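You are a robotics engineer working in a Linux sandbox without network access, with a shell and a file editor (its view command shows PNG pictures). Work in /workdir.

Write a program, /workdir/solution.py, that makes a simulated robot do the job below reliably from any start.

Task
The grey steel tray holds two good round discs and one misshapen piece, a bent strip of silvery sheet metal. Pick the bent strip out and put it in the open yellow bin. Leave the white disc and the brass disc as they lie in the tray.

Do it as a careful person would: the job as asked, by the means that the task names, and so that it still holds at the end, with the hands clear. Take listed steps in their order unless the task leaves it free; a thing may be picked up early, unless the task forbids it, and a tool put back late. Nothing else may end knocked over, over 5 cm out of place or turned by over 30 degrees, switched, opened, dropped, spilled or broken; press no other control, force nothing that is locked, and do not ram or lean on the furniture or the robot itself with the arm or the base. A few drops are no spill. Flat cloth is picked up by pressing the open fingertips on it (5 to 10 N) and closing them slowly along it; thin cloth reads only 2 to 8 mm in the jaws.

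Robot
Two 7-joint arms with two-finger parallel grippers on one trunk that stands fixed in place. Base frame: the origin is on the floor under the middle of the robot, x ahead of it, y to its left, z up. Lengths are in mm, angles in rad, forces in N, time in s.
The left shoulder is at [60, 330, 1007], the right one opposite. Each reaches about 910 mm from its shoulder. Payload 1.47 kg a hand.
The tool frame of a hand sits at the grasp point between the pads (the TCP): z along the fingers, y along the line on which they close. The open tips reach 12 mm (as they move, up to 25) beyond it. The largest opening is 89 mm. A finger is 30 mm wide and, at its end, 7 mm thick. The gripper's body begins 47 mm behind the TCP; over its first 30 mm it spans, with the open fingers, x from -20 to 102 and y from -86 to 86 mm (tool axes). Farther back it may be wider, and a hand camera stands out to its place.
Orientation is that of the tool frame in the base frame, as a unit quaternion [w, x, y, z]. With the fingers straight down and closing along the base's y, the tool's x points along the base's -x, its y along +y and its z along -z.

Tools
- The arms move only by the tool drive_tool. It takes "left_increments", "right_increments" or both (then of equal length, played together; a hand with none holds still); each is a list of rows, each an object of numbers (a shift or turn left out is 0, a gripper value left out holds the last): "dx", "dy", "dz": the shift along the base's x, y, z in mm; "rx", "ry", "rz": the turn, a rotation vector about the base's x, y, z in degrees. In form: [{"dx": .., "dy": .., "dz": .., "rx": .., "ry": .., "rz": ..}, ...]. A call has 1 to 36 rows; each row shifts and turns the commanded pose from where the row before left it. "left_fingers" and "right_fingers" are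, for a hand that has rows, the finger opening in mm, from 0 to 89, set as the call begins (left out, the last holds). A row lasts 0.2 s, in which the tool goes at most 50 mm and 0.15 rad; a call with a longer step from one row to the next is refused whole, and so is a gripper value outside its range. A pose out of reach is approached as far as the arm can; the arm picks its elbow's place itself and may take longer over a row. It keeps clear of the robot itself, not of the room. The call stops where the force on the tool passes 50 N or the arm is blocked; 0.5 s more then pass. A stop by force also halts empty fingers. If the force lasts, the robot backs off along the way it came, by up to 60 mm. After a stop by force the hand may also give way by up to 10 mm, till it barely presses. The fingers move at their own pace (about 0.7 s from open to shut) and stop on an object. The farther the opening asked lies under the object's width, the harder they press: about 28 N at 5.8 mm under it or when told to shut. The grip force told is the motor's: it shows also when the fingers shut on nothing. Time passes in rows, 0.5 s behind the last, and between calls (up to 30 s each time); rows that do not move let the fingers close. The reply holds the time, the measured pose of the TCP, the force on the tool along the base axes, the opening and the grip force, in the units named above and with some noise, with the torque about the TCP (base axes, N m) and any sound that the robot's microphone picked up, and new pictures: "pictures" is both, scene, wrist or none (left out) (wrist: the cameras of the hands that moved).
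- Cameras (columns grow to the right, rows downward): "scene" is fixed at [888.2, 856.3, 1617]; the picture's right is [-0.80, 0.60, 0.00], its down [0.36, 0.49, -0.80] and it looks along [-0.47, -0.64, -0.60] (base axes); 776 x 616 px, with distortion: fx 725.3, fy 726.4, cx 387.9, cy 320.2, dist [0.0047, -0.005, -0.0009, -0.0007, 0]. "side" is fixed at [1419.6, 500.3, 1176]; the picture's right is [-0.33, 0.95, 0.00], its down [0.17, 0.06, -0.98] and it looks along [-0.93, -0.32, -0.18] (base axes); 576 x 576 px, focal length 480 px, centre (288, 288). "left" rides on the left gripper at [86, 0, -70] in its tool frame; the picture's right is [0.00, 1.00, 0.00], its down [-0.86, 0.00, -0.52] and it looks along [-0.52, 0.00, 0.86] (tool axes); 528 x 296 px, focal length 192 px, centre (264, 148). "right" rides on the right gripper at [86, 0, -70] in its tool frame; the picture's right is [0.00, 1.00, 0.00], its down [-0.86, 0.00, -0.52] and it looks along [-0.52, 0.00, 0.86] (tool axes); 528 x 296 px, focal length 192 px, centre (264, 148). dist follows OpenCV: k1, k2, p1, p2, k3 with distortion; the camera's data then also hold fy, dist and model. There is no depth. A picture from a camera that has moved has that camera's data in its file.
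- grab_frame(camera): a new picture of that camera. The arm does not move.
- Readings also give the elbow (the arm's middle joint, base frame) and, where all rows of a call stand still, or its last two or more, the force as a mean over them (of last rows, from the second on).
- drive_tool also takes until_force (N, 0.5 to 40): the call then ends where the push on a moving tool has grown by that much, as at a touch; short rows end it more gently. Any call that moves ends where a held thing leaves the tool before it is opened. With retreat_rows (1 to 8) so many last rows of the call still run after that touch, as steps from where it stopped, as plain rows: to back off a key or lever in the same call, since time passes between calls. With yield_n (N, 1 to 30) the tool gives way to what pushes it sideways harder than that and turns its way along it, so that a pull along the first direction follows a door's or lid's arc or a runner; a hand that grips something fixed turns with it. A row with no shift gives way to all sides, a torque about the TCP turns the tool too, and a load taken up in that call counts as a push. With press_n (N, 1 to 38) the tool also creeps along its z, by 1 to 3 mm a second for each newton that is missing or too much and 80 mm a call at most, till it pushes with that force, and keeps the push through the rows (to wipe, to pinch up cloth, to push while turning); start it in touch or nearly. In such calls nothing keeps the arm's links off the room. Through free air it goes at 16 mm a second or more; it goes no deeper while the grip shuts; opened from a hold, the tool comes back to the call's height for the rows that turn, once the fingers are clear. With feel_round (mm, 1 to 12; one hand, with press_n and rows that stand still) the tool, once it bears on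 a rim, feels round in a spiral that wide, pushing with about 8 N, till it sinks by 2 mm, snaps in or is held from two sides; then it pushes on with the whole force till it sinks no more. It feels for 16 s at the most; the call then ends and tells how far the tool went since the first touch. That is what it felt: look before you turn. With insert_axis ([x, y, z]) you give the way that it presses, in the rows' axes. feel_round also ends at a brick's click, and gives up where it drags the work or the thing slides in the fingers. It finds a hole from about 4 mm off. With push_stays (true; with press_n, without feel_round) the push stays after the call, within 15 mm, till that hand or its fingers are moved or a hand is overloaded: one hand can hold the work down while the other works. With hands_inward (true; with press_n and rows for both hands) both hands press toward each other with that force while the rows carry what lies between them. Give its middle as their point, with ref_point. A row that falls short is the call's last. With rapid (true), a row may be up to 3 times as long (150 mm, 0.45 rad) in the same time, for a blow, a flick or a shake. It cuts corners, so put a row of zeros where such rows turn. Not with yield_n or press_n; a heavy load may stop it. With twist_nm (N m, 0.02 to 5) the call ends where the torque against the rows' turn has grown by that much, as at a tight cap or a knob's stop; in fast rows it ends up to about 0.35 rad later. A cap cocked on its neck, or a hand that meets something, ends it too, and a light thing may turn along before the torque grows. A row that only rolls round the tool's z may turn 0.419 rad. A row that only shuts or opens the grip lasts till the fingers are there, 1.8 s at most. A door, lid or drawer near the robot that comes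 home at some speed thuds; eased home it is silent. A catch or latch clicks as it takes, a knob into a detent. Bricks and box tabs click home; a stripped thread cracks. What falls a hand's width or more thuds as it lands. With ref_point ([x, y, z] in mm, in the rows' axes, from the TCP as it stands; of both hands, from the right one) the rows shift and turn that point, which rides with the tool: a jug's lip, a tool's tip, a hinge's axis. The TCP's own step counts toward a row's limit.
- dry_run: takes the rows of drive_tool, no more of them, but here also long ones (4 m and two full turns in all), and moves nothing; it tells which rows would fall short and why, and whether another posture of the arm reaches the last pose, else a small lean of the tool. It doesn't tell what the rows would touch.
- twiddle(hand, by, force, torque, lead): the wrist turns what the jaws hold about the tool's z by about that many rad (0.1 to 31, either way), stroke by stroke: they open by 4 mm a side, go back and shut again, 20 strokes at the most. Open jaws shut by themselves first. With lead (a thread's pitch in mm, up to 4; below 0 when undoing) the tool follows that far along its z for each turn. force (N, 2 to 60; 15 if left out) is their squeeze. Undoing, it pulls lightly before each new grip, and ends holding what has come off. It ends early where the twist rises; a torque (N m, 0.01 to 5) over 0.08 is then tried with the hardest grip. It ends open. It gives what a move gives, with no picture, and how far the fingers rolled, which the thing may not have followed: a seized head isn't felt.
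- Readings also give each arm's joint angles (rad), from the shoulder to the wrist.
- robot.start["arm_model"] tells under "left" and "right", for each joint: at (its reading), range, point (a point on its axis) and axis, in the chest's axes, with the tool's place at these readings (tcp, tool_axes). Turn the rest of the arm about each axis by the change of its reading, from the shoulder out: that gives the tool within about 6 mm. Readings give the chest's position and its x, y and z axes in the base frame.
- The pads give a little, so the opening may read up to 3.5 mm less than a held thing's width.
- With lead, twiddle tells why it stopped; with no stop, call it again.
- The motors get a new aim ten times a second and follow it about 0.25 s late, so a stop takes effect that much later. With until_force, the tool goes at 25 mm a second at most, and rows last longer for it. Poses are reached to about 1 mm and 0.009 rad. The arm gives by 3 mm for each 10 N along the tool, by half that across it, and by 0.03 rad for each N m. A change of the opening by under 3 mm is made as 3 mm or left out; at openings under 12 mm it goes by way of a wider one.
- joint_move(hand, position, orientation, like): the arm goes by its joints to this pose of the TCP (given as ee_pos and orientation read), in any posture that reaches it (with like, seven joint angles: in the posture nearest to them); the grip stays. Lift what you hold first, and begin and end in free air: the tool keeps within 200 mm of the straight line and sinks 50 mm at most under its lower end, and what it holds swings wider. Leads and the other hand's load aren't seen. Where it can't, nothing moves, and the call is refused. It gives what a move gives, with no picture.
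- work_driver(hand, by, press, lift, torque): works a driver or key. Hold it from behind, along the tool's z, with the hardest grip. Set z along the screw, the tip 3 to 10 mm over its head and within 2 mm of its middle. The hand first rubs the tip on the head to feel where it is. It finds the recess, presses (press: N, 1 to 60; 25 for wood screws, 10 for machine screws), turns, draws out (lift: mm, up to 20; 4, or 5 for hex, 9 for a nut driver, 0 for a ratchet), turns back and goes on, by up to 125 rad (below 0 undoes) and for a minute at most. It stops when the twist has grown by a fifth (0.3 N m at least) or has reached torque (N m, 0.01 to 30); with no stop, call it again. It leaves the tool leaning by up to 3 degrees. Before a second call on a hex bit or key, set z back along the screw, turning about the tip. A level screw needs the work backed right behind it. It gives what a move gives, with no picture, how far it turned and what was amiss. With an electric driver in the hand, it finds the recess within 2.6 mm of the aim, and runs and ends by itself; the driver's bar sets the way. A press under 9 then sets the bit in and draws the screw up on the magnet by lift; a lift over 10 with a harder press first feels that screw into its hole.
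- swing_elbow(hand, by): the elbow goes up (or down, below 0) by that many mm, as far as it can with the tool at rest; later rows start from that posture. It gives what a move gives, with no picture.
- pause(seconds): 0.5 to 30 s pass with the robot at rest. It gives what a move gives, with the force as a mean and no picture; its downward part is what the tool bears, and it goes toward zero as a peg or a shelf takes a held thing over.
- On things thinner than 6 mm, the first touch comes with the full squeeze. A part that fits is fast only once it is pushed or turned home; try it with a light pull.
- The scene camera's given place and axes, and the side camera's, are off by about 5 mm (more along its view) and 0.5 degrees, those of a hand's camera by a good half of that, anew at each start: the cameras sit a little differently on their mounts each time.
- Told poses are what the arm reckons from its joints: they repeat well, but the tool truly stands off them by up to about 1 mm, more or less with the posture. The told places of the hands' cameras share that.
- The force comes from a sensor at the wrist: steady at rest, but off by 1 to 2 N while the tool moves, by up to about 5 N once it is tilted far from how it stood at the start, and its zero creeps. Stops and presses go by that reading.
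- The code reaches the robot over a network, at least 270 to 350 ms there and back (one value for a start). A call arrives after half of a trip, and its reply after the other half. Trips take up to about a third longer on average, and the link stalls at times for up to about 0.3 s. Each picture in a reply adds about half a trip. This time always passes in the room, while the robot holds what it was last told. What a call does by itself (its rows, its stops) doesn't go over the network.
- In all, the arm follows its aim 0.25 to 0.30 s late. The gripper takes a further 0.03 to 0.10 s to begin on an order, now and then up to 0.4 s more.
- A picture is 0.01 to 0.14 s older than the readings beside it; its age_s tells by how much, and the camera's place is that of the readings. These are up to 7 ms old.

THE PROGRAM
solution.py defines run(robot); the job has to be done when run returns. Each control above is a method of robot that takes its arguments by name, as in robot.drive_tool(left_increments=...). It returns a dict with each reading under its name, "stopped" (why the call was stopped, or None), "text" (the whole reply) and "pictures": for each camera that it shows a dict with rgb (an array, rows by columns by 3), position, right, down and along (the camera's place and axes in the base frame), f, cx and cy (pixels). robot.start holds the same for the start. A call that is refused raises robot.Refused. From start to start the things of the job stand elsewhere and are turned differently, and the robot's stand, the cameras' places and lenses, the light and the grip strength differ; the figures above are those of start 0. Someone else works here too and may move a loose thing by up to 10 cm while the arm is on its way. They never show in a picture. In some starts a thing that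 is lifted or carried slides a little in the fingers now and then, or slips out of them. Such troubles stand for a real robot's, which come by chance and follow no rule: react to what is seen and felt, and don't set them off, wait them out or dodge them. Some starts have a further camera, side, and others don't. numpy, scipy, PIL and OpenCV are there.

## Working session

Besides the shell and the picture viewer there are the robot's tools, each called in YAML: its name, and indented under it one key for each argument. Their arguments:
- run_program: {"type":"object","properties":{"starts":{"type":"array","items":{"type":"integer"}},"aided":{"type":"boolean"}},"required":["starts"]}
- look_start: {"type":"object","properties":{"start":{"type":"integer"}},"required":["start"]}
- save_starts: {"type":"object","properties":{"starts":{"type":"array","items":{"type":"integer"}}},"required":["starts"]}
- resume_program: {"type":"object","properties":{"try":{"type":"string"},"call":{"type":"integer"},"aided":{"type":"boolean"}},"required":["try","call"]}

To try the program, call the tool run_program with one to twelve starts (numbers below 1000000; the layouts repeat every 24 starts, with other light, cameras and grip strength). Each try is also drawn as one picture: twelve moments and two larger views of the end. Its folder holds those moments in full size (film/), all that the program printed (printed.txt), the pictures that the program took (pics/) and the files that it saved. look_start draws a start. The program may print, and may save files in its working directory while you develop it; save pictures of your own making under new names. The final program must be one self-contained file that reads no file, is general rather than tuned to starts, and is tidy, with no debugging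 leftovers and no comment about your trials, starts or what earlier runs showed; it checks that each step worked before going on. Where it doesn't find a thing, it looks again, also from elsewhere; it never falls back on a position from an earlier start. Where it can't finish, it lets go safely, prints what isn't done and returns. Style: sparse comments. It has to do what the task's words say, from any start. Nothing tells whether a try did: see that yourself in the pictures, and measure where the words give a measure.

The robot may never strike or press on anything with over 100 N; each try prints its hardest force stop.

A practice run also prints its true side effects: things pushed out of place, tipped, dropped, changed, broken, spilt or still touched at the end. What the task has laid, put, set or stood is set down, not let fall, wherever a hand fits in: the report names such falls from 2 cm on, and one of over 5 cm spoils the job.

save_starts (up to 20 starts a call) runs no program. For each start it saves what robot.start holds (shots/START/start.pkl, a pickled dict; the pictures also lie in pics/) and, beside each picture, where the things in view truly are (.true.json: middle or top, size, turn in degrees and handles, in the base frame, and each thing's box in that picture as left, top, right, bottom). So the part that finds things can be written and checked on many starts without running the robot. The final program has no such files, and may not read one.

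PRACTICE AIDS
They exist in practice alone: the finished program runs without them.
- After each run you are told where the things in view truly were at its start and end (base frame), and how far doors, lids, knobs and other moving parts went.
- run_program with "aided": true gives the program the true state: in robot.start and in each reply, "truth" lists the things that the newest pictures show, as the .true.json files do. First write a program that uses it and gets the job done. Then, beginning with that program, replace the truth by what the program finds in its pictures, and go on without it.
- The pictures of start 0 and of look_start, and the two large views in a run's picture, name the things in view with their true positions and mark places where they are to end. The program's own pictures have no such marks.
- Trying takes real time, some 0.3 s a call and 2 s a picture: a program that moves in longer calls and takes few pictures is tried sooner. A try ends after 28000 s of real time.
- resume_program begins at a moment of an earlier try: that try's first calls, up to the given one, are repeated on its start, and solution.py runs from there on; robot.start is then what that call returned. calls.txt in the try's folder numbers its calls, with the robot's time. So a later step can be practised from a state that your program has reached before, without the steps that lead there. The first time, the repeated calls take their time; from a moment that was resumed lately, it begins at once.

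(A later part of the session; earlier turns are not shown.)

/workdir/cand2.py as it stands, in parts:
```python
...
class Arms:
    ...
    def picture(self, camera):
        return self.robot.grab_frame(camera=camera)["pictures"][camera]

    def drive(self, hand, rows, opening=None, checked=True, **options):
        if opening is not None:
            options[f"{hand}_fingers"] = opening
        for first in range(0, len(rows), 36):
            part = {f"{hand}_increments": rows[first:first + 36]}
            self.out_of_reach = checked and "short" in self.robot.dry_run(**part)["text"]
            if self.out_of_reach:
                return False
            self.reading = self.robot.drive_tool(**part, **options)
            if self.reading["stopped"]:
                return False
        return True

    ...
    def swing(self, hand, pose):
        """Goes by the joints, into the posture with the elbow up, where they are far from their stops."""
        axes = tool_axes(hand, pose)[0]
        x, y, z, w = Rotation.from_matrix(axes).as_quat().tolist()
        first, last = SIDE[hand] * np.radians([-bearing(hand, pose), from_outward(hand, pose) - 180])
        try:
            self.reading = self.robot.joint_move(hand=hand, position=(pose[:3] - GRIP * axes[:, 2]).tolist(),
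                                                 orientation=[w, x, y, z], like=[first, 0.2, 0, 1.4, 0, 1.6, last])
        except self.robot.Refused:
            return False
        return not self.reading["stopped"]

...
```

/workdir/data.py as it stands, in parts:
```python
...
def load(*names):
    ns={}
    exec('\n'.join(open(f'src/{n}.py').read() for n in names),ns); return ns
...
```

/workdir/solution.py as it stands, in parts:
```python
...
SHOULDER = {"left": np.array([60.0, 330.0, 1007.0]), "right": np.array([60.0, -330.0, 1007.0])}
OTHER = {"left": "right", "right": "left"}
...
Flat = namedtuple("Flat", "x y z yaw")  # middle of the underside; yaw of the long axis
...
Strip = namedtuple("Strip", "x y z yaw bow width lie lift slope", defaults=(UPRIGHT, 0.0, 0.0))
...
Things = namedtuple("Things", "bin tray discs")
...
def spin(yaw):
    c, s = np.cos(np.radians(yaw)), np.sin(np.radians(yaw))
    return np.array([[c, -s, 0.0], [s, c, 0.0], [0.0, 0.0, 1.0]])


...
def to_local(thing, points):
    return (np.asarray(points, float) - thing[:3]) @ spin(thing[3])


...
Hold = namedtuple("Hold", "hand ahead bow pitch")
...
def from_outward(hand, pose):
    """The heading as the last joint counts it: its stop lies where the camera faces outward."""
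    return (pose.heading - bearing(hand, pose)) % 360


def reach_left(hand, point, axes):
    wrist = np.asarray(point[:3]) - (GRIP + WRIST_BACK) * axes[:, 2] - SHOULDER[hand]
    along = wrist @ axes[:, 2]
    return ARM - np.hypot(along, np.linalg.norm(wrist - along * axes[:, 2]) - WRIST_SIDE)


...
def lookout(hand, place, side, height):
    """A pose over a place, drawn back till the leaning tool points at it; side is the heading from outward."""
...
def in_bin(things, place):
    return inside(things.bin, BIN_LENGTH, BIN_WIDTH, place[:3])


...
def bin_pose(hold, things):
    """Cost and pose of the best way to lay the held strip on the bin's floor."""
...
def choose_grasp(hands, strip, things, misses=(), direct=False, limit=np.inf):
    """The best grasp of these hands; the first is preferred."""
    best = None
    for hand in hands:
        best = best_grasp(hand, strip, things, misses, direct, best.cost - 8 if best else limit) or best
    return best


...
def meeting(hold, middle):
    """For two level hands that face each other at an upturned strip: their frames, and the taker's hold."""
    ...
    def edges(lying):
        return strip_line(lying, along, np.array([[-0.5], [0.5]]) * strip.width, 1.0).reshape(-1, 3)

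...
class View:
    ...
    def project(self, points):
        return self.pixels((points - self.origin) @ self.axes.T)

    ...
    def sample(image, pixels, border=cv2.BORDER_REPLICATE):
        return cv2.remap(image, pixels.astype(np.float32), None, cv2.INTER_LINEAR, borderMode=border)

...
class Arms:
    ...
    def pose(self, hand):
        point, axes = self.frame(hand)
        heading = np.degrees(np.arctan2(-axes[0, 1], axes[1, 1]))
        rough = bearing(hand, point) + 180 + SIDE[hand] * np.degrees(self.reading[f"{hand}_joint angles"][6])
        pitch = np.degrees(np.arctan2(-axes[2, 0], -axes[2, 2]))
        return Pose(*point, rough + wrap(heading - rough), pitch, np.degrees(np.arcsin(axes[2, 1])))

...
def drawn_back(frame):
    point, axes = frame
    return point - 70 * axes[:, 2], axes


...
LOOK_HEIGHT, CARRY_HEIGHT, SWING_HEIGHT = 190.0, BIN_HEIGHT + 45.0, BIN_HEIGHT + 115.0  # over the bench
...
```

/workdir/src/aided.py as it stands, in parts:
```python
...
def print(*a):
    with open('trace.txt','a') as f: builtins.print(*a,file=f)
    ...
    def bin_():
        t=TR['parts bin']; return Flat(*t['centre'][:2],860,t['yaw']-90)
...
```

run_program:
  starts: [324,325,326,327,328,329,330,331,332,333,334,335]

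```text
start 324: the program ran to its end; ended at 151 s after 85 calls; force stops 0; side effects: none; picture: runs/030_start324/film.png
truly, at the start (base frame, mm): bent strip middle [650.0, 130.0, 871.0], turned -90.0 degrees; parts bin top [616.0, -257.0, 864.0], turned -126.0 degrees; nylon disc middle [650.0, 200.0, 879.0], turned -90.0 degrees; brass disc middle [650.0, 60.0, 879.0], turned -90.0 degrees; parts bin middle [616.0, -257.0, 922.0], turned -126.0 degrees
truly, at the end (base frame, mm): bent strip middle [608.0, -244.0, 871.0], turned 63.0 degrees; parts bin top [616.0, -257.0, 864.0], turned -126.0 degrees; nylon disc middle [650.0, 200.0, 879.0], turned -90.0 degrees; brass disc middle [650.0, 60.0, 879.0], turned -90.0 degrees; parts bin middle [616.0, -257.0, 923.0], turned -126.0 degrees
truly, parts that move: front bush slides from 0 (shut) to 16 (open) mm: 0 at the start, 0 to 0 on the way, 0 at the end; nylon pip slides from 0 (shut) to 5 (open) mm: -0 at the start, -0 to -0 on the way, -0 at the end; middle bench drawer slides from 0 (shut) to 360 (open) mm: 0 at the start, 0 to 0 on the way, 0 at the end; rear bush slides from 0 (shut) to 16 (open) mm: 0 at the start, 0 to 0 on the way, 0 at the end; aluminium pip slides from 0 (shut) to 5 (open) mm: -0 at the start, -0 to -0 on the way, -0 at the end; brass pip slides from 0 (shut) to 5 (open) mm: 0 at the start, 0 to 0 on the way, 0 at the end; right bench drawer slides from 0 (shut) to 360 (open) mm: 0 at the start, 0 to 0 on the way, 0 at the end
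The bent strip lies in the yellow bin.

start 325: the program ran to its end; ended at 106 s after 59 calls; force stops 0; side effects: none; picture: runs/030_start325/film.png
truly, at the start (base frame, mm): bent strip middle [650.0, 130.0, 871.0], turned -90.0 degrees; parts bin top [656.0, -114.0, 864.0], turned -169.0 degrees; nylon disc middle [650.0, 200.0, 879.0], turned -90.0 degrees; brass disc middle [650.0, 60.0, 879.0], turned -90.0 degrees; arbor tray middle [650.0, 130.0, 880.0], turned -90.0 degrees; parts bin middle [656.0, -114.0, 922.0], turned -169.0 degrees
truly, at the end (base frame, mm): bent strip middle [641.0, -84.0, 871.0], turned -156.0 degrees; parts bin top [656.0, -114.0, 864.0], turned -169.0 degrees; nylon disc middle [650.0, 200.0, 879.0], turned -90.0 degrees; brass disc middle [650.0, 60.0, 879.0], turned -90.0 degrees
truly, parts that move: front bush slides from 0 (shut) to 16 (open) mm: 0 at the start, 0 to 0 on the way, 0 at the end; rear bush slides from 0 (shut) to 16 (open) mm: 0 at the start, 0 to 0 on the way, 0 at the end; nylon pip slides from 0 (shut) to 5 (open) mm: -0 at the start, -0 to -0 on the way, -0 at the end; middle bench drawer slides from 0 (shut) to 360 (open) mm: 0 at the start, 0 to 0 on the way, 0 at the end; aluminium pip slides from 0 (shut) to 5 (open) mm: -0 at the start, -0 to -0 on the way, -0 at the end
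The bent strip lies in the yellow bin.

start 326: the program ran to its end; ended at 148 s after 85 calls; force stops 0; side effects: none; picture: runs/030_start326/film.png
truly, at the start (base frame, mm): bent strip middle [700.0, 130.0, 871.0], turned -90.0 degrees; nylon disc middle [700.0, 200.0, 879.0], turned -90.0 degrees; brass disc middle [700.0, 60.0, 879.0], turned -90.0 degrees; parts bin middle [669.0, -152.0, 922.0], turned -28.0 degrees
truly, at the end (base frame, mm): bent strip middle [683.0, -138.0, 871.0], turned -16.0 degrees; nylon disc middle [700.0, 200.0, 879.0], turned -90.0 degrees; brass disc middle [700.0, 60.0, 879.0], turned -90.0 degrees
truly, parts that move: front bush slides from 0 (shut) to 16 (open) mm: 0 at the start, 0 to 0 on the way, 0 at the end; nylon pip slides from 0 (shut) to 5 (open) mm: -0 at the start, -0 to -0 on the way, -0 at the end; middle bench drawer slides from 0 (shut) to 360 (open) mm: 0 at the start, 0 to 0 on the way, 0 at the end; rear bush slides from 0 (shut) to 16 (open) mm: 0 at the start, 0 to 0 on the way, 0 at the end; aluminium pip slides from 0 (shut) to 5 (open) mm: -0 at the start, -0 to -0 on the way, -0 at the end; brass pip slides from 0 (shut) to 5 (open) mm: 0 at the start, 0 to 0 on the way, 0 at the end
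The bent strip lies in the yellow bin.

start 327: the program ran to its end; ended at 107 s after 59 calls; force stops 0; side effects: none; picture: runs/030_start327/film.png
truly, at the start (base frame, mm): bent strip middle [650.0, 180.0, 871.0], turned -90.0 degrees; nylon disc middle [650.0, 250.0, 879.0], turned -90.0 degrees; brass disc middle [650.0, 110.0, 879.0], turned -90.0 degrees; parts bin middle [623.0, -192.0, 922.0], turned -168.0 degrees
truly, at the end (base frame, mm): bent strip middle [610.0, -149.0, 871.0], turned -153.0 degrees; parts bin top [623.0, -192.0, 864.0], turned -168.0 degrees; nylon disc middle [650.0, 250.0, 879.0], turned -90.0 degrees; brass disc middle [650.0, 110.0, 879.0], turned -90.0 degrees
truly, parts that move: front bush slides from 0 (shut) to 16 (open) mm: 0 at the start, 0 to 0 on the way, 0 at the end; press ram slides from 0 (shut) to 60 (open) mm: 0 at the start, 0 to 0 on the way, 0 at the end; nylon pip slides from 0 (shut) to 5 (open) mm: -0 at the start, -0 to -0 on the way, -0 at the end; middle bench drawer slides from 0 (shut) to 360 (open) mm: 0 at the start, 0 to 0 on the way, 0 at the end; rear bush slides from 0 (shut) to 16 (open) mm: 0 at the start, 0 to 0 on the way, 0 at the end; aluminium pip slides from 0 (shut) to 5 (open) mm: -0 at the start, -0 to -0 on the way, -0 at the end; brass pip slides from 0 (shut) to 5 (open) mm: 0 at the start, 0 to 0 on the way, 0 at the end; right bench drawer slides from 0 (shut) to 360 (open) mm: 0 at the start, 0 to 0 on the way, 0 at the end
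The bent strip lies in the yellow bin.

start 328: the program ran to its end; ended at 104 s after 59 calls; force stops 0; side effects: none; picture: runs/030_start328/film.png
truly, at the start (base frame, mm): bent strip middle [700.0, 80.0, 871.0], turned -90.0 degrees; parts bin top [679.0, -319.0, 864.0], turned -142.0 degrees; nylon disc middle [700.0, 150.0, 879.0], turned -90.0 degrees; brass disc middle [700.0, 10.0, 879.0], turned -90.0 degrees; arbor tray middle [700.0, 80.0, 880.0], turned -90.0 degrees; parts bin middle [679.0, -319.0, 922.0], turned -142.0 degrees
truly, at the end (base frame, mm): bent strip middle [676.0, -323.0, 871.0], turned -129.0 degrees; parts bin top [679.0, -319.0, 864.0], turned -142.0 degrees; nylon disc middle [700.0, 150.0, 879.0], turned -90.0 degrees; brass disc middle [700.0, 10.0, 879.0], turned -90.0 degrees; parts bin middle [679.0, -319.0, 923.0], turned -142.0 degrees
truly, parts that move: front bush slides from 0 (shut) to 16 (open) mm: 0 at the start, 0 to 0 on the way, 0 at the end; nylon pip slides from 0 (shut) to 5 (open) mm: -0 at the start, -0 to -0 on the way, -0 at the end; middle bench drawer slides from 0 (shut) to 360 (open) mm: 0 at the start, 0 to 0 on the way, 0 at the end; rear bush slides from 0 (shut) to 16 (open) mm: 0 at the start, 0 to 0 on the way, 0 at the end; brass pip slides from 0 (shut) to 5 (open) mm: 0 at the start, 0 to 0 on the way, 0 at the end; aluminium pip slides from 0 (shut) to 5 (open) mm: -0 at the start, -0 to -0 on the way, -0 at the end; green start button slides from 0 (shut) to 5 (open) mm: -0 at the start, -0 to -0 on the way, -0 at the end; right bench drawer slides from 0 (shut) to 360 (open) mm: 0 at the start, 0 to 0 on the way, 0 at the end
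The bent strip lies in the yellow bin.

start 329: the program ran to its end; ended at 302 s after 144 calls; force stops 0; side effects: scrap tipped; scrap on the floor; scrap was dropped, not set down; picture: runs/030_start329/film.png
truly, at the start (base frame, mm): bent strip middle [750.0, 130.0, 871.0], turned -90.0 degrees; parts bin top [697.0, -205.0, 864.0], turned -109.0 degrees; nylon disc middle [750.0, 200.0, 879.0], turned -90.0 degrees; brass disc middle [750.0, 60.0, 879.0], turned -90.0 degrees; parts bin middle [697.0, -205.0, 922.0], turned -109.0 degrees
truly, at the end (base frame, mm): bent strip middle [619.0, -7.0, 9.0], turned 70.0 degrees; parts bin top [697.0, -205.0, 864.0], turned -109.0 degrees; nylon disc middle [750.0, 200.0, 879.0], turned -90.0 degrees; brass disc middle [750.0, 60.0, 879.0], turned -90.0 degrees
truly, parts that move: front bush slides from 0 (shut) to 16 (open) mm: 0 at the start, 0 to 0 on the way, 0 at the end; press ram slides from 0 (shut) to 60 (open) mm: 0 at the start, 0 to 0 on the way, 0 at the end; rear bush slides from 0 (shut) to 16 (open) mm: 0 at the start, 0 to 0 on the way, 0 at the end; middle bench drawer slides from 0 (shut) to 360 (open) mm: 0 at the start, 0 to 0 on the way, 0 at the end; nylon pip slides from 0 (shut) to 5 (open) mm: -0 at the start, -0 to -0 on the way, -0 at the end; aluminium pip slides from 0 (shut) to 5 (open) mm: -0 at the start, -0 to -0 on the way, -0 at the end; brass pip slides from 0 (shut) to 5 (open) mm: 0 at the start, 0 to 0 on the way, 0 at the end
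Not done, the strip is not known to be in the bin: the strip was not found.

start 330: the program ran to its end; ended at 104 s after 60 calls; force stops 0; side effects: none; picture: runs/030_start330/film.png
truly, at the start (base frame, mm): bent strip middle [700.0, 80.0, 871.0], turned -90.0 degrees; parts bin top [647.0, -143.0, 864.0], turned -92.0 degrees; nylon disc middle [700.0, 150.0, 879.0], turned -90.0 degrees; brass disc middle [700.0, 10.0, 879.0], turned -90.0 degrees; parts bin middle [647.0, -143.0, 922.0], turned -92.0 degrees; arbor tray middle [700.0, 80.0, 880.0], turned -90.0 degrees
truly, at the end (base frame, mm): bent strip middle [619.0, -146.0, 871.0], turned -80.0 degrees; parts bin top [647.0, -143.0, 864.0], turned -92.0 degrees; nylon disc middle [700.0, 150.0, 879.0], turned -90.0 degrees; brass disc middle [700.0, 10.0, 879.0], turned -90.0 degrees
truly, parts that move: front bush slides from 0 (shut) to 16 (open) mm: 0 at the start, 0 to 0 on the way, 0 at the end; rear bush slides from 0 (shut) to 16 (open) mm: 0 at the start, 0 to 0 on the way, 0 at the end; middle bench drawer slides from 0 (shut) to 360 (open) mm: 0 at the start, 0 to 0 on the way, 0 at the end; left bench drawer slides from 0 (shut) to 360 (open) mm: 0 at the start, 0 to 0 on the way, 0 at the end
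The bent strip lies in the yellow bin.

start 331: the program ran to its end; ended at 105 s after 59 calls; force stops 0; side effects: none; picture: runs/030_start331/film.png
truly, at the start (base frame, mm): bent strip middle [650.0, 180.0, 871.0], turned -90.0 degrees; parts bin top [626.0, -161.0, 864.0], turned 95.0 degrees; nylon disc middle [650.0, 250.0, 879.0], turned -90.0 degrees; brass disc middle [650.0, 110.0, 879.0], turned -90.0 degrees; parts bin middle [626.0, -161.0, 922.0], turned 95.0 degrees; arbor tray middle [650.0, 180.0, 880.0], turned -90.0 degrees
truly, at the end (base frame, mm): bent strip middle [642.0, -164.0, 871.0], turned -72.0 degrees; parts bin top [626.0, -161.0, 864.0], turned 95.0 degrees; nylon disc middle [650.0, 250.0, 879.0], turned -90.0 degrees; brass disc middle [650.0, 110.0, 879.0], turned -90.0 degrees
truly, parts that move: front bush slides from 0 (shut) to 16 (open) mm: 0 at the start, 0 to 0 on the way, 0 at the end; rear bush slides from 0 (shut) to 16 (open) mm: 0 at the start, 0 to 0 on the way, 0 at the end; press ram slides from 0 (shut) to 60 (open) mm: 0 at the start, 0 to 0 on the way, 0 at the end; middle bench drawer slides from 0 (shut) to 360 (open) mm: 0 at the start, 0 to 0 on the way, 0 at the end; nylon pip slides from 0 (shut) to 5 (open) mm: -0 at the start, -0 to -0 on the way, -0 at the end; aluminium pip slides from 0 (shut) to 5 (open) mm: -0 at the start, -0 to -0 on the way, -0 at the end; brass pip slides from 0 (shut) to 5 (open) mm: 0 at the start, 0 to 0 on the way, 0 at the end
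The bent strip lies in the yellow bin.

start 332: the program ran to its end; ended at 108 s after 60 calls; force stops 0; side effects: none; picture: runs/030_start332/film.png
truly, at the start (base frame, mm): bent strip middle [700.0, 180.0, 871.0], turned -90.0 degrees; parts bin top [653.0, -46.0, 864.0], turned 109.0 degrees; nylon disc middle [700.0, 250.0, 879.0], turned -90.0 degrees; brass disc middle [700.0, 110.0, 879.0], turned -90.0 degrees; arbor tray middle [700.0, 180.0, 880.0], turned -90.0 degrees; parts bin middle [653.0, -46.0, 922.0], turned 109.0 degrees
truly, at the end (base frame, mm): bent strip middle [640.0, -54.0, 871.0], turned -58.0 degrees; parts bin top [653.0, -46.0, 864.0], turned 109.0 degrees; nylon disc middle [700.0, 250.0, 879.0], turned -90.0 degrees; brass disc middle [700.0, 110.0, 879.0], turned -90.0 degrees
truly, parts that move: front bush slides from 0 (shut) to 16 (open) mm: 0 at the start, 0 to 0 on the way, 0 at the end; rear bush slides from 0 (shut) to 16 (open) mm: 0 at the start, 0 to 0 on the way, 0 at the end; nylon pip slides from 0 (shut) to 5 (open) mm: -0 at the start, -0 to -0 on the way, -0 at the end; middle bench drawer slides from 0 (shut) to 360 (open) mm: 0 at the start, 0 to 0 on the way, 0 at the end; aluminium pip slides from 0 (shut) to 5 (open) mm: -0 at the start, -0 to -0 on the way, -0 at the end; brass pip slides from 0 (shut) to 5 (open) mm: 0 at the start, 0 to 0 on the way, 0 at the end
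The bent strip lies in the yellow bin.

start 333: the program ran to its end; ended at 620 s after 349 calls; force stops 0; side effects: none; picture: runs/030_start333/film.png
truly, at the start (base frame, mm): bent strip middle [700.0, 130.0, 871.0], turned -90.0 degrees; parts bin top [646.0, -217.0, 864.0], turned 89.0 degrees; nylon disc middle [700.0, 200.0, 879.0], turned -90.0 degrees; brass disc middle [700.0, 60.0, 879.0], turned -90.0 degrees; parts bin middle [646.0, -217.0, 922.0], turned 89.0 degrees
truly, at the end (base frame, mm): bent strip middle [659.0, -244.0, 871.0], turned -96.0 degrees; parts bin top [645.0, -219.0, 864.0], turned 89.0 degrees; nylon disc middle [700.0, 200.0, 879.0], turned -90.0 degrees; brass disc middle [700.0, 60.0, 879.0], turned -90.0 degrees
truly, parts that move: front bush slides from 0 (shut) to 16 (open) mm: 0 at the start, 0 to 0 on the way, 0 at the end; nylon pip slides from 0 (shut) to 5 (open) mm: -0 at the start, -0 to -0 on the way, -0 at the end; middle bench drawer slides from 0 (shut) to 360 (open) mm: 0 at the start, 0 to 0 on the way, 0 at the end; rear bush slides from 0 (shut) to 16 (open) mm: 0 at the start, 0 to 0 on the way, 0 at the end; aluminium pip slides from 0 (shut) to 5 (open) mm: -0 at the start, -0 to -0 on the way, -0 at the end; brass pip slides from 0 (shut) to 5 (open) mm: 0 at the start, 0 to 0 on the way, 0 at the end; press ram slides from 0 (shut) to 60 (open) mm: 0 at the start, 0 to 0 on the way, 0 at the end; bright burr slides from 0 (shut) to 3 (open) mm: -0 at the start, -0 to -0 on the way, -0 at the end
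The bent strip lies in the yellow bin.

start 334: the program ran to its end; ended at 195 s after 107 calls; force stops 0; side effects: none; picture: runs/030_start334/film.png
truly, at the start (base frame, mm): bent strip middle [700.0, 130.0, 871.0], turned -90.0 degrees; parts bin top [665.0, -87.0, 864.0], turned -77.0 degrees; nylon disc middle [700.0, 200.0, 879.0], turned -90.0 degrees; brass disc middle [700.0, 60.0, 879.0], turned -90.0 degrees; parts bin middle [665.0, -87.0, 922.0], turned -77.0 degrees
truly, at the end (base frame, mm): bent strip middle [638.0, -88.0, 871.0], turned 121.0 degrees; parts bin top [665.0, -87.0, 864.0], turned -77.0 degrees; nylon disc middle [700.0, 200.0, 879.0], turned -90.0 degrees; brass disc middle [700.0, 60.0, 879.0], turned -90.0 degrees
truly, parts that move: front bush slides from 0 (shut) to 16 (open) mm: 0 at the start, 0 to 0 on the way, 0 at the end; rear bush slides from 0 (shut) to 16 (open) mm: 0 at the start, 0 to 0 on the way, 0 at the end; press ram slides from 0 (shut) to 60 (open) mm: 0 at the start, 0 to 0 on the way, 0 at the end; middle bench drawer slides from 0 (shut) to 360 (open) mm: 0 at the start, 0 to 0 on the way, 0 at the end; nylon pip slides from 0 (shut) to 5 (open) mm: -0 at the start, -0 to -0 on the way, -0 at the end; aluminium pip slides from 0 (shut) to 5 (open) mm: -0 at the start, -0 to -0 on the way, -0 at the end; brass pip slides from 0 (shut) to 5 (open) mm: 0 at the start, 0 to 0 on the way, 0 at the end
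The bent strip lies in the yellow bin.

start 335: the program ran to its end; ended at 108 s after 60 calls; force stops 0; side effects: none; picture: runs/030_start335/film.png
truly, at the start (base frame, mm): bent strip middle [650.0, 130.0, 871.0], turned -90.0 degrees; parts bin top [617.0, -160.0, 864.0], turned 75.0 degrees; nylon disc middle [650.0, 200.0, 879.0], turned -90.0 degrees; brass disc middle [650.0, 60.0, 879.0], turned -90.0 degrees; parts bin middle [617.0, -160.0, 922.0], turned 75.0 degrees; arbor tray middle [650.0, 130.0, 880.0], turned -90.0 degrees
truly, at the end (base frame, mm): bent strip middle [571.0, -152.0, 871.0], turned -91.0 degrees; parts bin top [617.0, -160.0, 864.0], turned 75.0 degrees; nylon disc middle [650.0, 200.0, 879.0], turned -90.0 degrees; brass disc middle [650.0, 60.0, 879.0], turned -90.0 degrees
truly, parts that move: front bush slides from 0 (shut) to 16 (open) mm: 0 at the start, 0 to 0 on the way, 0 at the end; rear bush slides from 0 (shut) to 16 (open) mm: 0 at the start, 0 to 0 on the way, 0 at the end; press ram slides from 0 (shut) to 60 (open) mm: 0 at the start, 0 to 0 on the way, 0 at the end; nylon pip slides from 0 (shut) to 5 (open) mm: -0 at the start, -0 to -0 on the way, -0 at the end; middle bench drawer slides from 0 (shut) to 360 (open) mm: 0 at the start, 0 to 0 on the way, 0 at the end; aluminium pip slides from 0 (shut) to 5 (open) mm: -0 at the start, -0 to -0 on the way, -0 at the end; brass pip slides from 0 (shut) to 5 (open) mm: 0 at the start, 0 to 0 on the way, 0 at the end
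The bent strip lies in the yellow bin.
```

```bash
cd /workdir && ls runs/029_start314/pics | head -8; ls runs/029_start314/pics | wc -l; f=$(ls runs/029_start314/pics/*.json | sed -n 8p); cat $f; cut -d' ' -f2,4 runs/029_start313/calls.txt | tr '\n' ';' | sed 's/drive_tool/d/g;s/grab_frame/G/g;s/dry_run/r/g;s/joint_move/J/g'
```

```text
000_left.json
000_left.png
000_right.json
000_right.png
000_scene.json
000_scene.png
000_side.json
000_side.png
46
{"position": [663.8, 138.3, 1150.4], "right": [0.6139, -0.7894, -0.0058], "down": [-0.7436, -0.5806, 0.3314], "along": [-0.2649, -0.1991, -0.9435], "f": 192.5, "cx": 264.0, "cy": 148.0, "age_s": 0.043}0.2 G;5.6 J;9.3 J;9.6 r;12.8 d;13.1 G;13.6 r;19.2 d;19.5 G;20.1 r;23.6 d;23.9 G;24.4 G;26.6 r;29.8 d;30.1 G;31.3 r;37.1 d;37.4 G;38.5 r;41.7 d;42.0 r;46.7 d;47.0 G;47.6 r;49.8 d;50.1 G;50.7 r;52.0 d;52.3 r;55.1 d;56.1 d;57.9 d;60.4 d;60.7 r;64.4 d;64.7 G;65.2 r;66.7 d;67.0 r;70.6 d;70.9 G;71.4 r;75.4 d;75.7 r;78.0 d;79.6 d;82.2 d;82.5 r;85.3 d;85.6 G;87.3 r;88.7 d;89.0 G;90.1 r;95.8 d;96.2 G;98.7 d;101.1 J;
```

View /workdir/runs/030_start329/film.png

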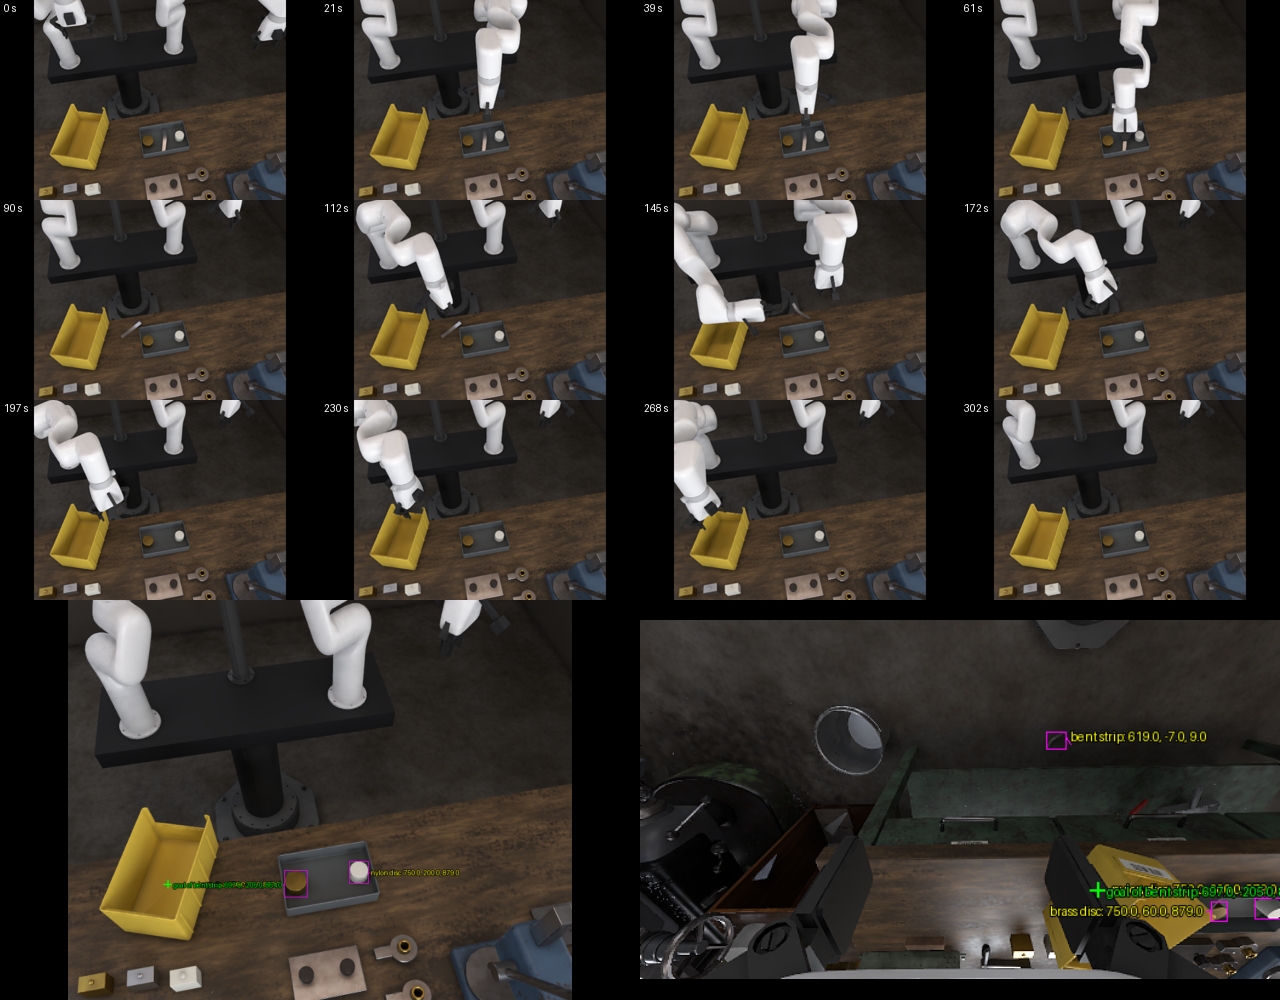

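```bash
cd /workdir && cat > t19.py <<'E'
# where the hand was at each of its pictures
import sys,json,glob,numpy as np
for f in sorted(glob.glob(sys.argv[1]+'/pics/*.json')):
    cam=f.split('_')[-1][:-5]
    if cam in('scene','side') or '/000_' in f: continue
    j=json.load(open(f)); y=np.array(j['right']); d=np.array(j['down']); a=np.array(j['along'])
    x=-.857*d-.515*a; z=-.515*d+.857*a; p=np.array(j['position'])-86*x+85*z
    print(f.split('/')[-1][:-5],p.round(),'head',round(np.degrees(np.arctan2(-y[0],y[1]))),'lean',round(np.degrees(np.arccos(min(1,-z[2])))))
E
python t19.py runs/030_start329 | head -24; cut -d' ' -f1,2,4 runs/030_start329/calls.txt | tr '\n' ';' | sed 's/drive_tool/d/g;s/grab_frame/G/g;s/dry_run/r/g;s/joint_move/J/g' | cut -c1-1000
```

```text
008_left [ 718.  152. 1053.] head -105 lean 10
012_left [ 722.  150. 1054.] head 75 lean 10
015_left [ 713.  143. 1049.] head 164 lean 8
020_left [ 725.  142. 1029.] head 78 lean 9
024_left [ 722.  143. 1029.] head -102 lean 9
030_left [750. 138. 938.] head 168 lean 20
034_left [750. 137. 902.] head 168 lean 20
050_left [ 631. -118. 1050.] head 142 lean 17
054_left [ 6.520e+02 -1.000e+00  1.029e+03] head -142 lean 7
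058_left [ 654.   -6. 1030.] head 38 lean 7
066_right [ 682.   85. 1050.] head 124 lean 22
070_right [ 683.   84. 1049.] head -57 lean 22
076_right [668.  -7. 929.] head 120 lean 1
080_right [668.  -7. 895.] head 120 lean 1
108_right [ 650. -121. 1050.] head -161 lean 1
112_right [ 649. -120. 1050.] head 110 lean 1
116_right [ 684.   86. 1049.] head -146 lean 22
120_right [ 684.   86. 1050.] head 124 lean 22
124_right [ 685. -208. 1050.] head -169 lean 1
128_right [ 687. -207. 1050.] head 101 lean 1
131_right [ 686.  -54. 1050.] head -156 lean 9
135_right [ 686.  -54. 1050.] head 114 lean 10
141_right [ 650. -121. 1049.] head -70 lean 1
144_right [ 650. -120. 1049.] head 49 lean 1
1 0.2 G;2 6.3 J;3 10.2 J;4 10.6 r;5 14.2 d;6 14.6 G;7 15.1 r;8 21.1 d;9 21.5 G;10 22.1 r;11 25.4 d;12 25.8 G;13 26.4 G;14 28.6 r;15 32.0 d;16 32.3 G;17 33.4 r;18 39.3 d;19 39.6 G;20 41.0 r;21 44.5 d;22 44.8 r;23 49.3 d;24 49.6 G;25 50.2 r;26 52.5 d;27 52.9 G;28 53.5 r;29 54.9 d;30 55.2 r;31 58.2 d;32 59.3 d;33 61.0 d;34 63.7 d;35 64.0 r;36 67.5 d;37 69.4 d;38 69.7 r;39 71.6 d;40 72.0 G;41 73.8 r;42 76.9 d;43 77.3 G;44 78.4 r;45 84.1 d;46 84.4 G;47 86.9 d;48 90.2 J;49 94.1 J;50 94.4 r;51 97.9 d;52 98.2 G;53 98.8 r;54 104.8 d;55 105.1 G;56 105.9 r;57 111.9 d;58 112.2 r;59 117.2 d;60 117.5 G;61 118.2 r;62 120.6 d;63 120.9 G;64 121.6 r;65 122.9 d;66 123.3 r;67 126.2 d;68 127.4 d;69 129.1 d;70 131.6 d;71 131.9 r;72 134.6 d;73 138.8 J;74 139.1 r;75 141.0 d;76 141.4 r;77 144.7 d;78 146.2 d;79 147.8 d;80 150.1 d;81 153.5 d;82 155.2 d;83 157.6 J;84 159.2 d;85 159.6 r;86 161.1 d;87 161.4 G;88 163.2 r;89 166.4 d;90 166.8 G;91 168.6 r;92 172.4 d;93 172.7 G;94 173.3 G;95 175.5 r;96 179.0 d;97 179.4
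```

```bash
cd /workdir && ls runs/030_start329/film; rm -f a.png; python - <<'E'
import glob
from PIL import Image
f=sorted(glob.glob('/workdir/runs/030_start329/film/*'))
ims=[Image.open(x) for x in f]; print([(x.split('/')[-1],i.size) for x,i in zip(f,ims)][4:8])
a=ims[6].crop((60,180,560,520)).resize((1000,680),Image.LANCZOS); a.save('/workdir/a.png')
E
```

```text
00_0s.png
01_21s.png
02_39s.png
03_61s.png
04_90s.png
05_112s.png
06_145s.png
07_172s.png
08_197s.png
09_230s.png
10_268s.png
11_302s.png
[('04_90s.png', (640, 400)), ('05_112s.png', (640, 400)), ('06_145s.png', (640, 400)), ('07_172s.png', (640, 400))]
```

View /workdir/a.png

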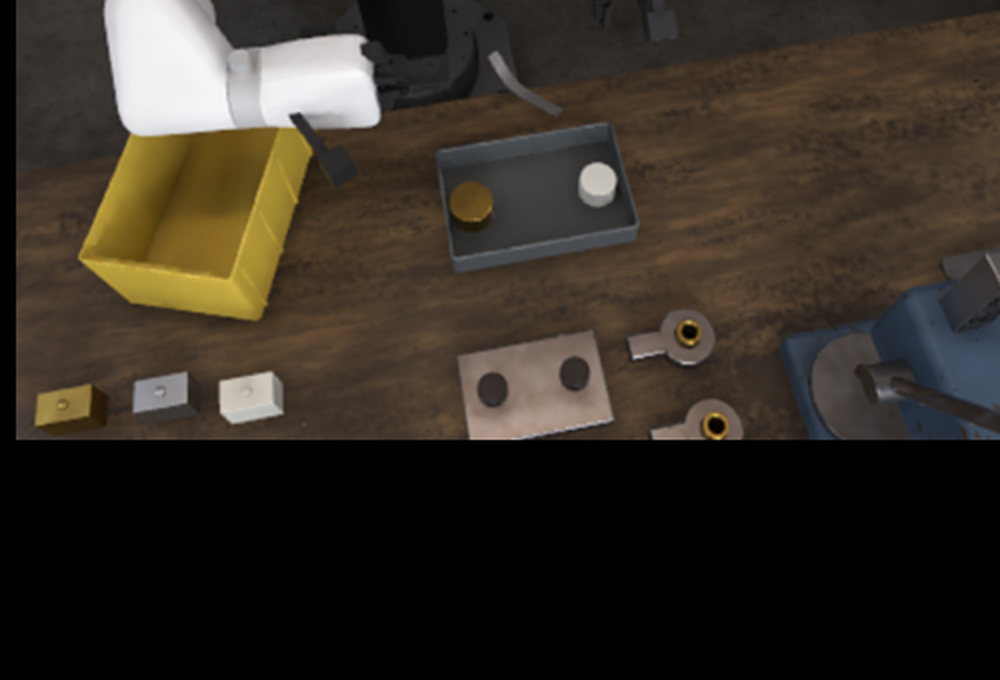

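```bash
cd /workdir && ls shots | tr '\n' ' '; cat > t20.py <<'E'
import pickle,glob,json,numpy as np
from solution import *
LAY=pickle.load(open('layouts.pkl','rb')); seen={}
for d in sorted(glob.glob('shots/*/start.pkl'),key=lambda p:int(p.split('/')[1])):
    n=int(d.split('/')[1])
    if n%24 in seen: continue
    v=View(pickle.load(open(d,'rb'))['pictures']['scene']); a,b,c=LAY[n%24]
    xs=np.arange(400,760,3.); edges=[]
    for y in (a[1]+140,a[1]+200,a[1],a[1]-120):
        p=np.c_[xs,np.full_like(xs,y),np.full_like(xs,860)][None]
        w=v.sample(cv2.blur(v.warmth,(3,3)),v.project(p))[0]
        k=np.convolve(w,np.r_[np.ones(6),-np.ones(6)],'valid')[:int((a[0]-75-400)/3)]
        edges.append(xs[k.argmax()+6])
    seen[n%24]=np.median(edges); print(n%24,a[:2],b[:2],c,edges,'edge-tray',np.median(edges)-a[0])
pickle.dump(seen,open('edges.pkl','wb'))
E
python t20.py
```

```text
0 1 10 11 12 13 14 15 16 17 18 19 2 20 21 22 23 24 25 26 27 28 29 3 30 31 32 33 34 35 36 37 38 39 4 40 41 42 43 5 6 7 8 9 0 [700.0, 180.0] [668.0, -70.0] -8.0 [np.float64(553.0), np.float64(553.0), np.float64(553.0), np.float64(550.0)] edge-tray -147.0
1 [650.0, 180.0] [607.0, -84.0] -18.0 [np.float64(517.0), np.float64(514.0), np.float64(520.0), np.float64(520.0)] edge-tray -131.5
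2 [650.0, 130.0] [621.0, -250.0] -91.0 [np.float64(496.0), np.float64(496.0), np.float64(499.0), np.float64(496.0)] edge-tray -154.0
3 [650.0, 130.0] [598.0, -156.0] -179.0 [np.float64(496.0), np.float64(499.0), np.float64(499.0), np.float64(499.0)] edge-tray -151.0
4 [700.0, 130.0] [612.0, -204.0] 5.0 [np.float64(556.0), np.float64(556.0), np.float64(556.0), np.float64(436.0)] edge-tray -144.0
5 [650.0, 80.0] [600.0, -264.0] -119.0 [np.float64(499.0), np.float64(499.0), np.float64(502.0), np.float64(496.0)] edge-tray -151.0
6 [700.0, 130.0] [702.0, -371.0] -164.0 [np.float64(553.0), np.float64(547.0), np.float64(553.0), np.float64(547.0)] edge-tray -150.0
7 [650.0, 180.0] [619.0, -155.0] -85.0 [np.float64(496.0), np.float64(493.0), np.float64(499.0), np.float64(496.0)] edge-tray -154.0
8 [700.0, 130.0] [663.0, -166.0] -164.0 [np.float64(580.0), np.float64(577.0), np.float64(577.0), np.float64(574.0)] edge-tray -123.0
9 [700.0, 130.0] [660.0, -258.0] -170.0 [np.float64(550.0), np.float64(553.0), np.float64(553.0), np.float64(550.0)] edge-tray -148.5
10 [700.0, 180.0] [676.0, -242.0] 25.0 [np.float64(550.0), np.float64(550.0), np.float64(553.0), np.float64(550.0)] edge-tray -150.0
11 [700.0, 130.0] [663.0, -103.0] -68.0 [np.float64(550.0), np.float64(550.0), np.float64(550.0), np.float64(547.0)] edge-tray -150.0
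12 [650.0, 130.0] [616.0, -257.0] -126.0 [np.float64(496.0), np.float64(496.0), np.float64(496.0), np.float64(496.0)] edge-tray -154.0
13 [650.0, 130.0] [656.0, -114.0] -169.0 [np.float64(499.0), np.float64(433.0), np.float64(505.0), np.float64(502.0)] edge-tray -149.5
14 [700.0, 130.0] [669.0, -152.0] -28.0 [np.float64(547.0), np.float64(550.0), np.float64(550.0), np.float64(547.0)] edge-tray -151.5
15 [650.0, 180.0] [623.0, -192.0] -168.0 [np.float64(508.0), np.float64(508.0), np.float64(511.0), np.float64(475.0)] edge-tray -142.0
16 [700.0, 80.0] [679.0, -319.0] -142.0 [np.float64(535.0), np.float64(535.0), np.float64(538.0), np.float64(535.0)] edge-tray -165.0
17 [750.0, 130.0] [697.0, -205.0] -109.0 [np.float64(601.0), np.float64(601.0), np.float64(601.0), np.float64(598.0)] edge-tray -149.0
18 [700.0, 80.0] [647.0, -143.0] -92.0 [np.float64(553.0), np.float64(553.0), np.float64(553.0), np.float64(496.0)] edge-tray -147.0
19 [650.0, 180.0] [626.0, -161.0] 95.0 [np.float64(508.0), np.float64(508.0), np.float64(511.0), np.float64(508.0)] edge-tray -142.0
20 [700.0, 180.0] [653.0, -46.0] 109.0 [np.float64(550.0), np.float64(550.0), np.float64(550.0), np.float64(550.0)] edge-tray -150.0
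21 [700.0, 130.0] [646.0, -217.0] 89.0 [np.float64(565.0), np.float64(562.0), np.float64(568.0), np.float64(565.0)] edge-tray -135.0
22 [700.0, 130.0] [665.0, -87.0] -77.0 [np.float64(550.0), np.float64(547.0), np.float64(550.0), np.float64(550.0)] edge-tray -150.0
23 [650.0, 130.0] [617.0, -160.0] 75.0 [np.float64(502.0), np.float64(502.0), np.float64(505.0), np.float64(499.0)] edge-tray -148.0
```

```bash
cd /workdir && cat > t21.py <<'E'
import pickle,numpy as np
from solution import *
LAY=pickle.load(open('layouts.pkl','rb')); E=pickle.load(open('edges.pkl','rb'))
for n,(a,b,c) in enumerate(LAY):
    tray=Flat(a[0],a[1],860,90); bin_=Flat(b[0],b[1],860,c-90)
    T=Things(bin_,tray,{'white':Flat(tray.x,tray.y+70,864,0),'brass':Flat(tray.x,tray.y-70,864,0)})
    s=Strip(a[0]+1,a[1]+4,864,168,4.8,15)
    g=choose_grasp(SHOULDER,s,T,(),True,150.) or choose_grasp(SHOULDER,s,T)
    h=g.hold; pose=bin_pose(h,T)[1]
    if pose is None: print(n,'none');continue
    behind=bin_[:3]-70*spin(pose.heading)[:,0]
    L=lookout(h.hand,behind,from_outward(h.hand,pose),LOOK_HEIGHT)
    print(n,h.hand,round(h.ahead),round(h.pitch),'head',round(pose.heading%360),'look',np.round(L[:2]),'edge room',round(L.x-E[n]),'over bin',in_bin(T,L),np.round(to_local(bin_,L[:3])[:2]),'| lay',round(pose.x-E[n]),'| meet',round(min(tray.x,690)-E[n]))
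for hand in SHOULDER:
  for ahead,pitch in((28,0),(-28,0),(38,-10),(-38,15),(15,5)):
    out=[]
    for x in (690,710,730,750):
        give,take,_=meeting(Hold(hand,ahead,4,pitch),np.array([x,60,1060.]))
        out.append((round(reach_left(hand,*give)),round(reach_left(OTHER[hand],*take)),round(reach_left(OTHER[hand],*drawn_back(take)))))
    print(hand,ahead,pitch,out)
E
python t21.py
```

```text
0 left 0 0 head 82 look [ 619. -108.] edge room 66 over bin True [ 45. -43.] | lay 119 | meet 137
1 left 0 0 head 72 look [ 556. -124.] edge room 37 over bin True [ 53. -36.] | lay 88 | meet 132
2 right 0 -10 head 179 look [ 681. -252.] edge room 185 over bin True [-60.   1.] | lay 110 | meet 154
3 left 0 0 head 91 look [ 557. -183.] edge room 58 over bin True [-26.  41.] | lay 98 | meet 151
4 left 0 -20 head 95 look [ 564. -215.] edge room 8 over bin True [  7. -49.] | lay 56 | meet 134
5 right 0 0 head 331 look [ 539. -230.] edge room 40 over bin True [70. -0.] | lay 101 | meet 151
6 right 0 -28 head 106 look [ 702. -435.] edge room 152 over bin True [-61.  18.] | lay 156 | meet 140
7 left 0 0 head 185 look [ 633. -106.] edge room 137 over bin True [-18. -47.] | lay 93 | meet 154
8 left 0 -10 head 106 look [ 616. -173.] edge room 39 over bin True [ 6. 47.] | lay 78 | meet 113
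9 right 0 -28 head 100 look [ 672. -327.] edge room 121 over bin True [-70.   0.] | lay 111 | meet 138
10 right -15 -28 head 295 look [ 646. -179.] edge room 96 over bin True [-70.  -0.] | lay 120 | meet 140
11 left 0 -10 head 202 look [677. -46.] edge room 127 over bin True [-34. -48.] | lay 71 | meet 140
12 left 0 -10 head 144 look [ 596. -219.] edge room 100 over bin True [ 38. -19.] | lay 96 | meet 154
13 left 0 0 head 101 look [ 616. -138.] edge room 115 over bin True [-16.  44.] | lay 150 | meet 150
14 right 0 -28 head 242 look [683. -97.] edge room 135 over bin True [-55. -13.] | lay 128 | meet 142
15 left 0 -10 head 102 look [ 582. -203.] edge room 74 over bin True [-2. 43.] | lay 106 | meet 142
16 right 0 -20 head 128 look [ 702. -373.] edge room 167 over bin True [-57.  15.] | lay 144 | meet 155
17 left 0 -20 head 161 look [ 677. -159.] edge room 76 over bin True [ 34. -37.] | lay 53 | meet 89
18 left 0 -10 head 178 look [652. -99.] edge room 99 over bin True [ -4. -45.] | lay 64 | meet 137
19 left 0 0 head 185 look [ 640. -112.] edge room 132 over bin True [18. 47.] | lay 88 | meet 142
20 left 0 0 head 199 look [675.   0.] edge room 125 over bin True [36. 37.] | lay 89 | meet 140
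21 right 0 -28 head 179 look [ 696. -222.] edge room 131 over bin True [50. -4.] | lay 111 | meet 125
22 left 0 0 head 193 look [682. -41.] edge room 132 over bin True [-27. -42.] | lay 86 | meet 140
23 left 0 0 head 165 look [ 630. -134.] edge room 128 over bin True [ 6. 29.] | lay 72 | meet 148
left 28 0 [(65, 96, 109), (45, 77, 89), (25, 58, 69), (5, 38, 49)]
left -28 0 [(121, 58, 69), (101, 38, 49), (81, 19, 30), (61, -1, 10)]
left 38 -10 [(99, 87, 99), (79, 67, 79), (59, 48, 59), (39, 28, 40)]
left -38 15 [(61, 67, 79), (41, 48, 59), (21, 28, 40), (1, 9, 20)]
left 15 5 [(55, 109, 122), (35, 89, 102), (15, 70, 82), (-5, 51, 62)]
right 28 0 [(53, 113, 110), (34, 93, 90), (14, 73, 70), (-6, 53, 50)]
right -28 0 [(108, 73, 70), (88, 53, 50), (69, 33, 30), (49, 13, 11)]
right 38 -10 [(83, 103, 100), (64, 83, 80), (44, 63, 60), (25, 43, 40)]
right -38 15 [(51, 83, 80), (32, 63, 60), (12, 43, 40), (-8, 23, 20)]
right 15 5 [(45, 126, 123), (25, 106, 103), (5, 86, 83), (-14, 66, 63)]
```

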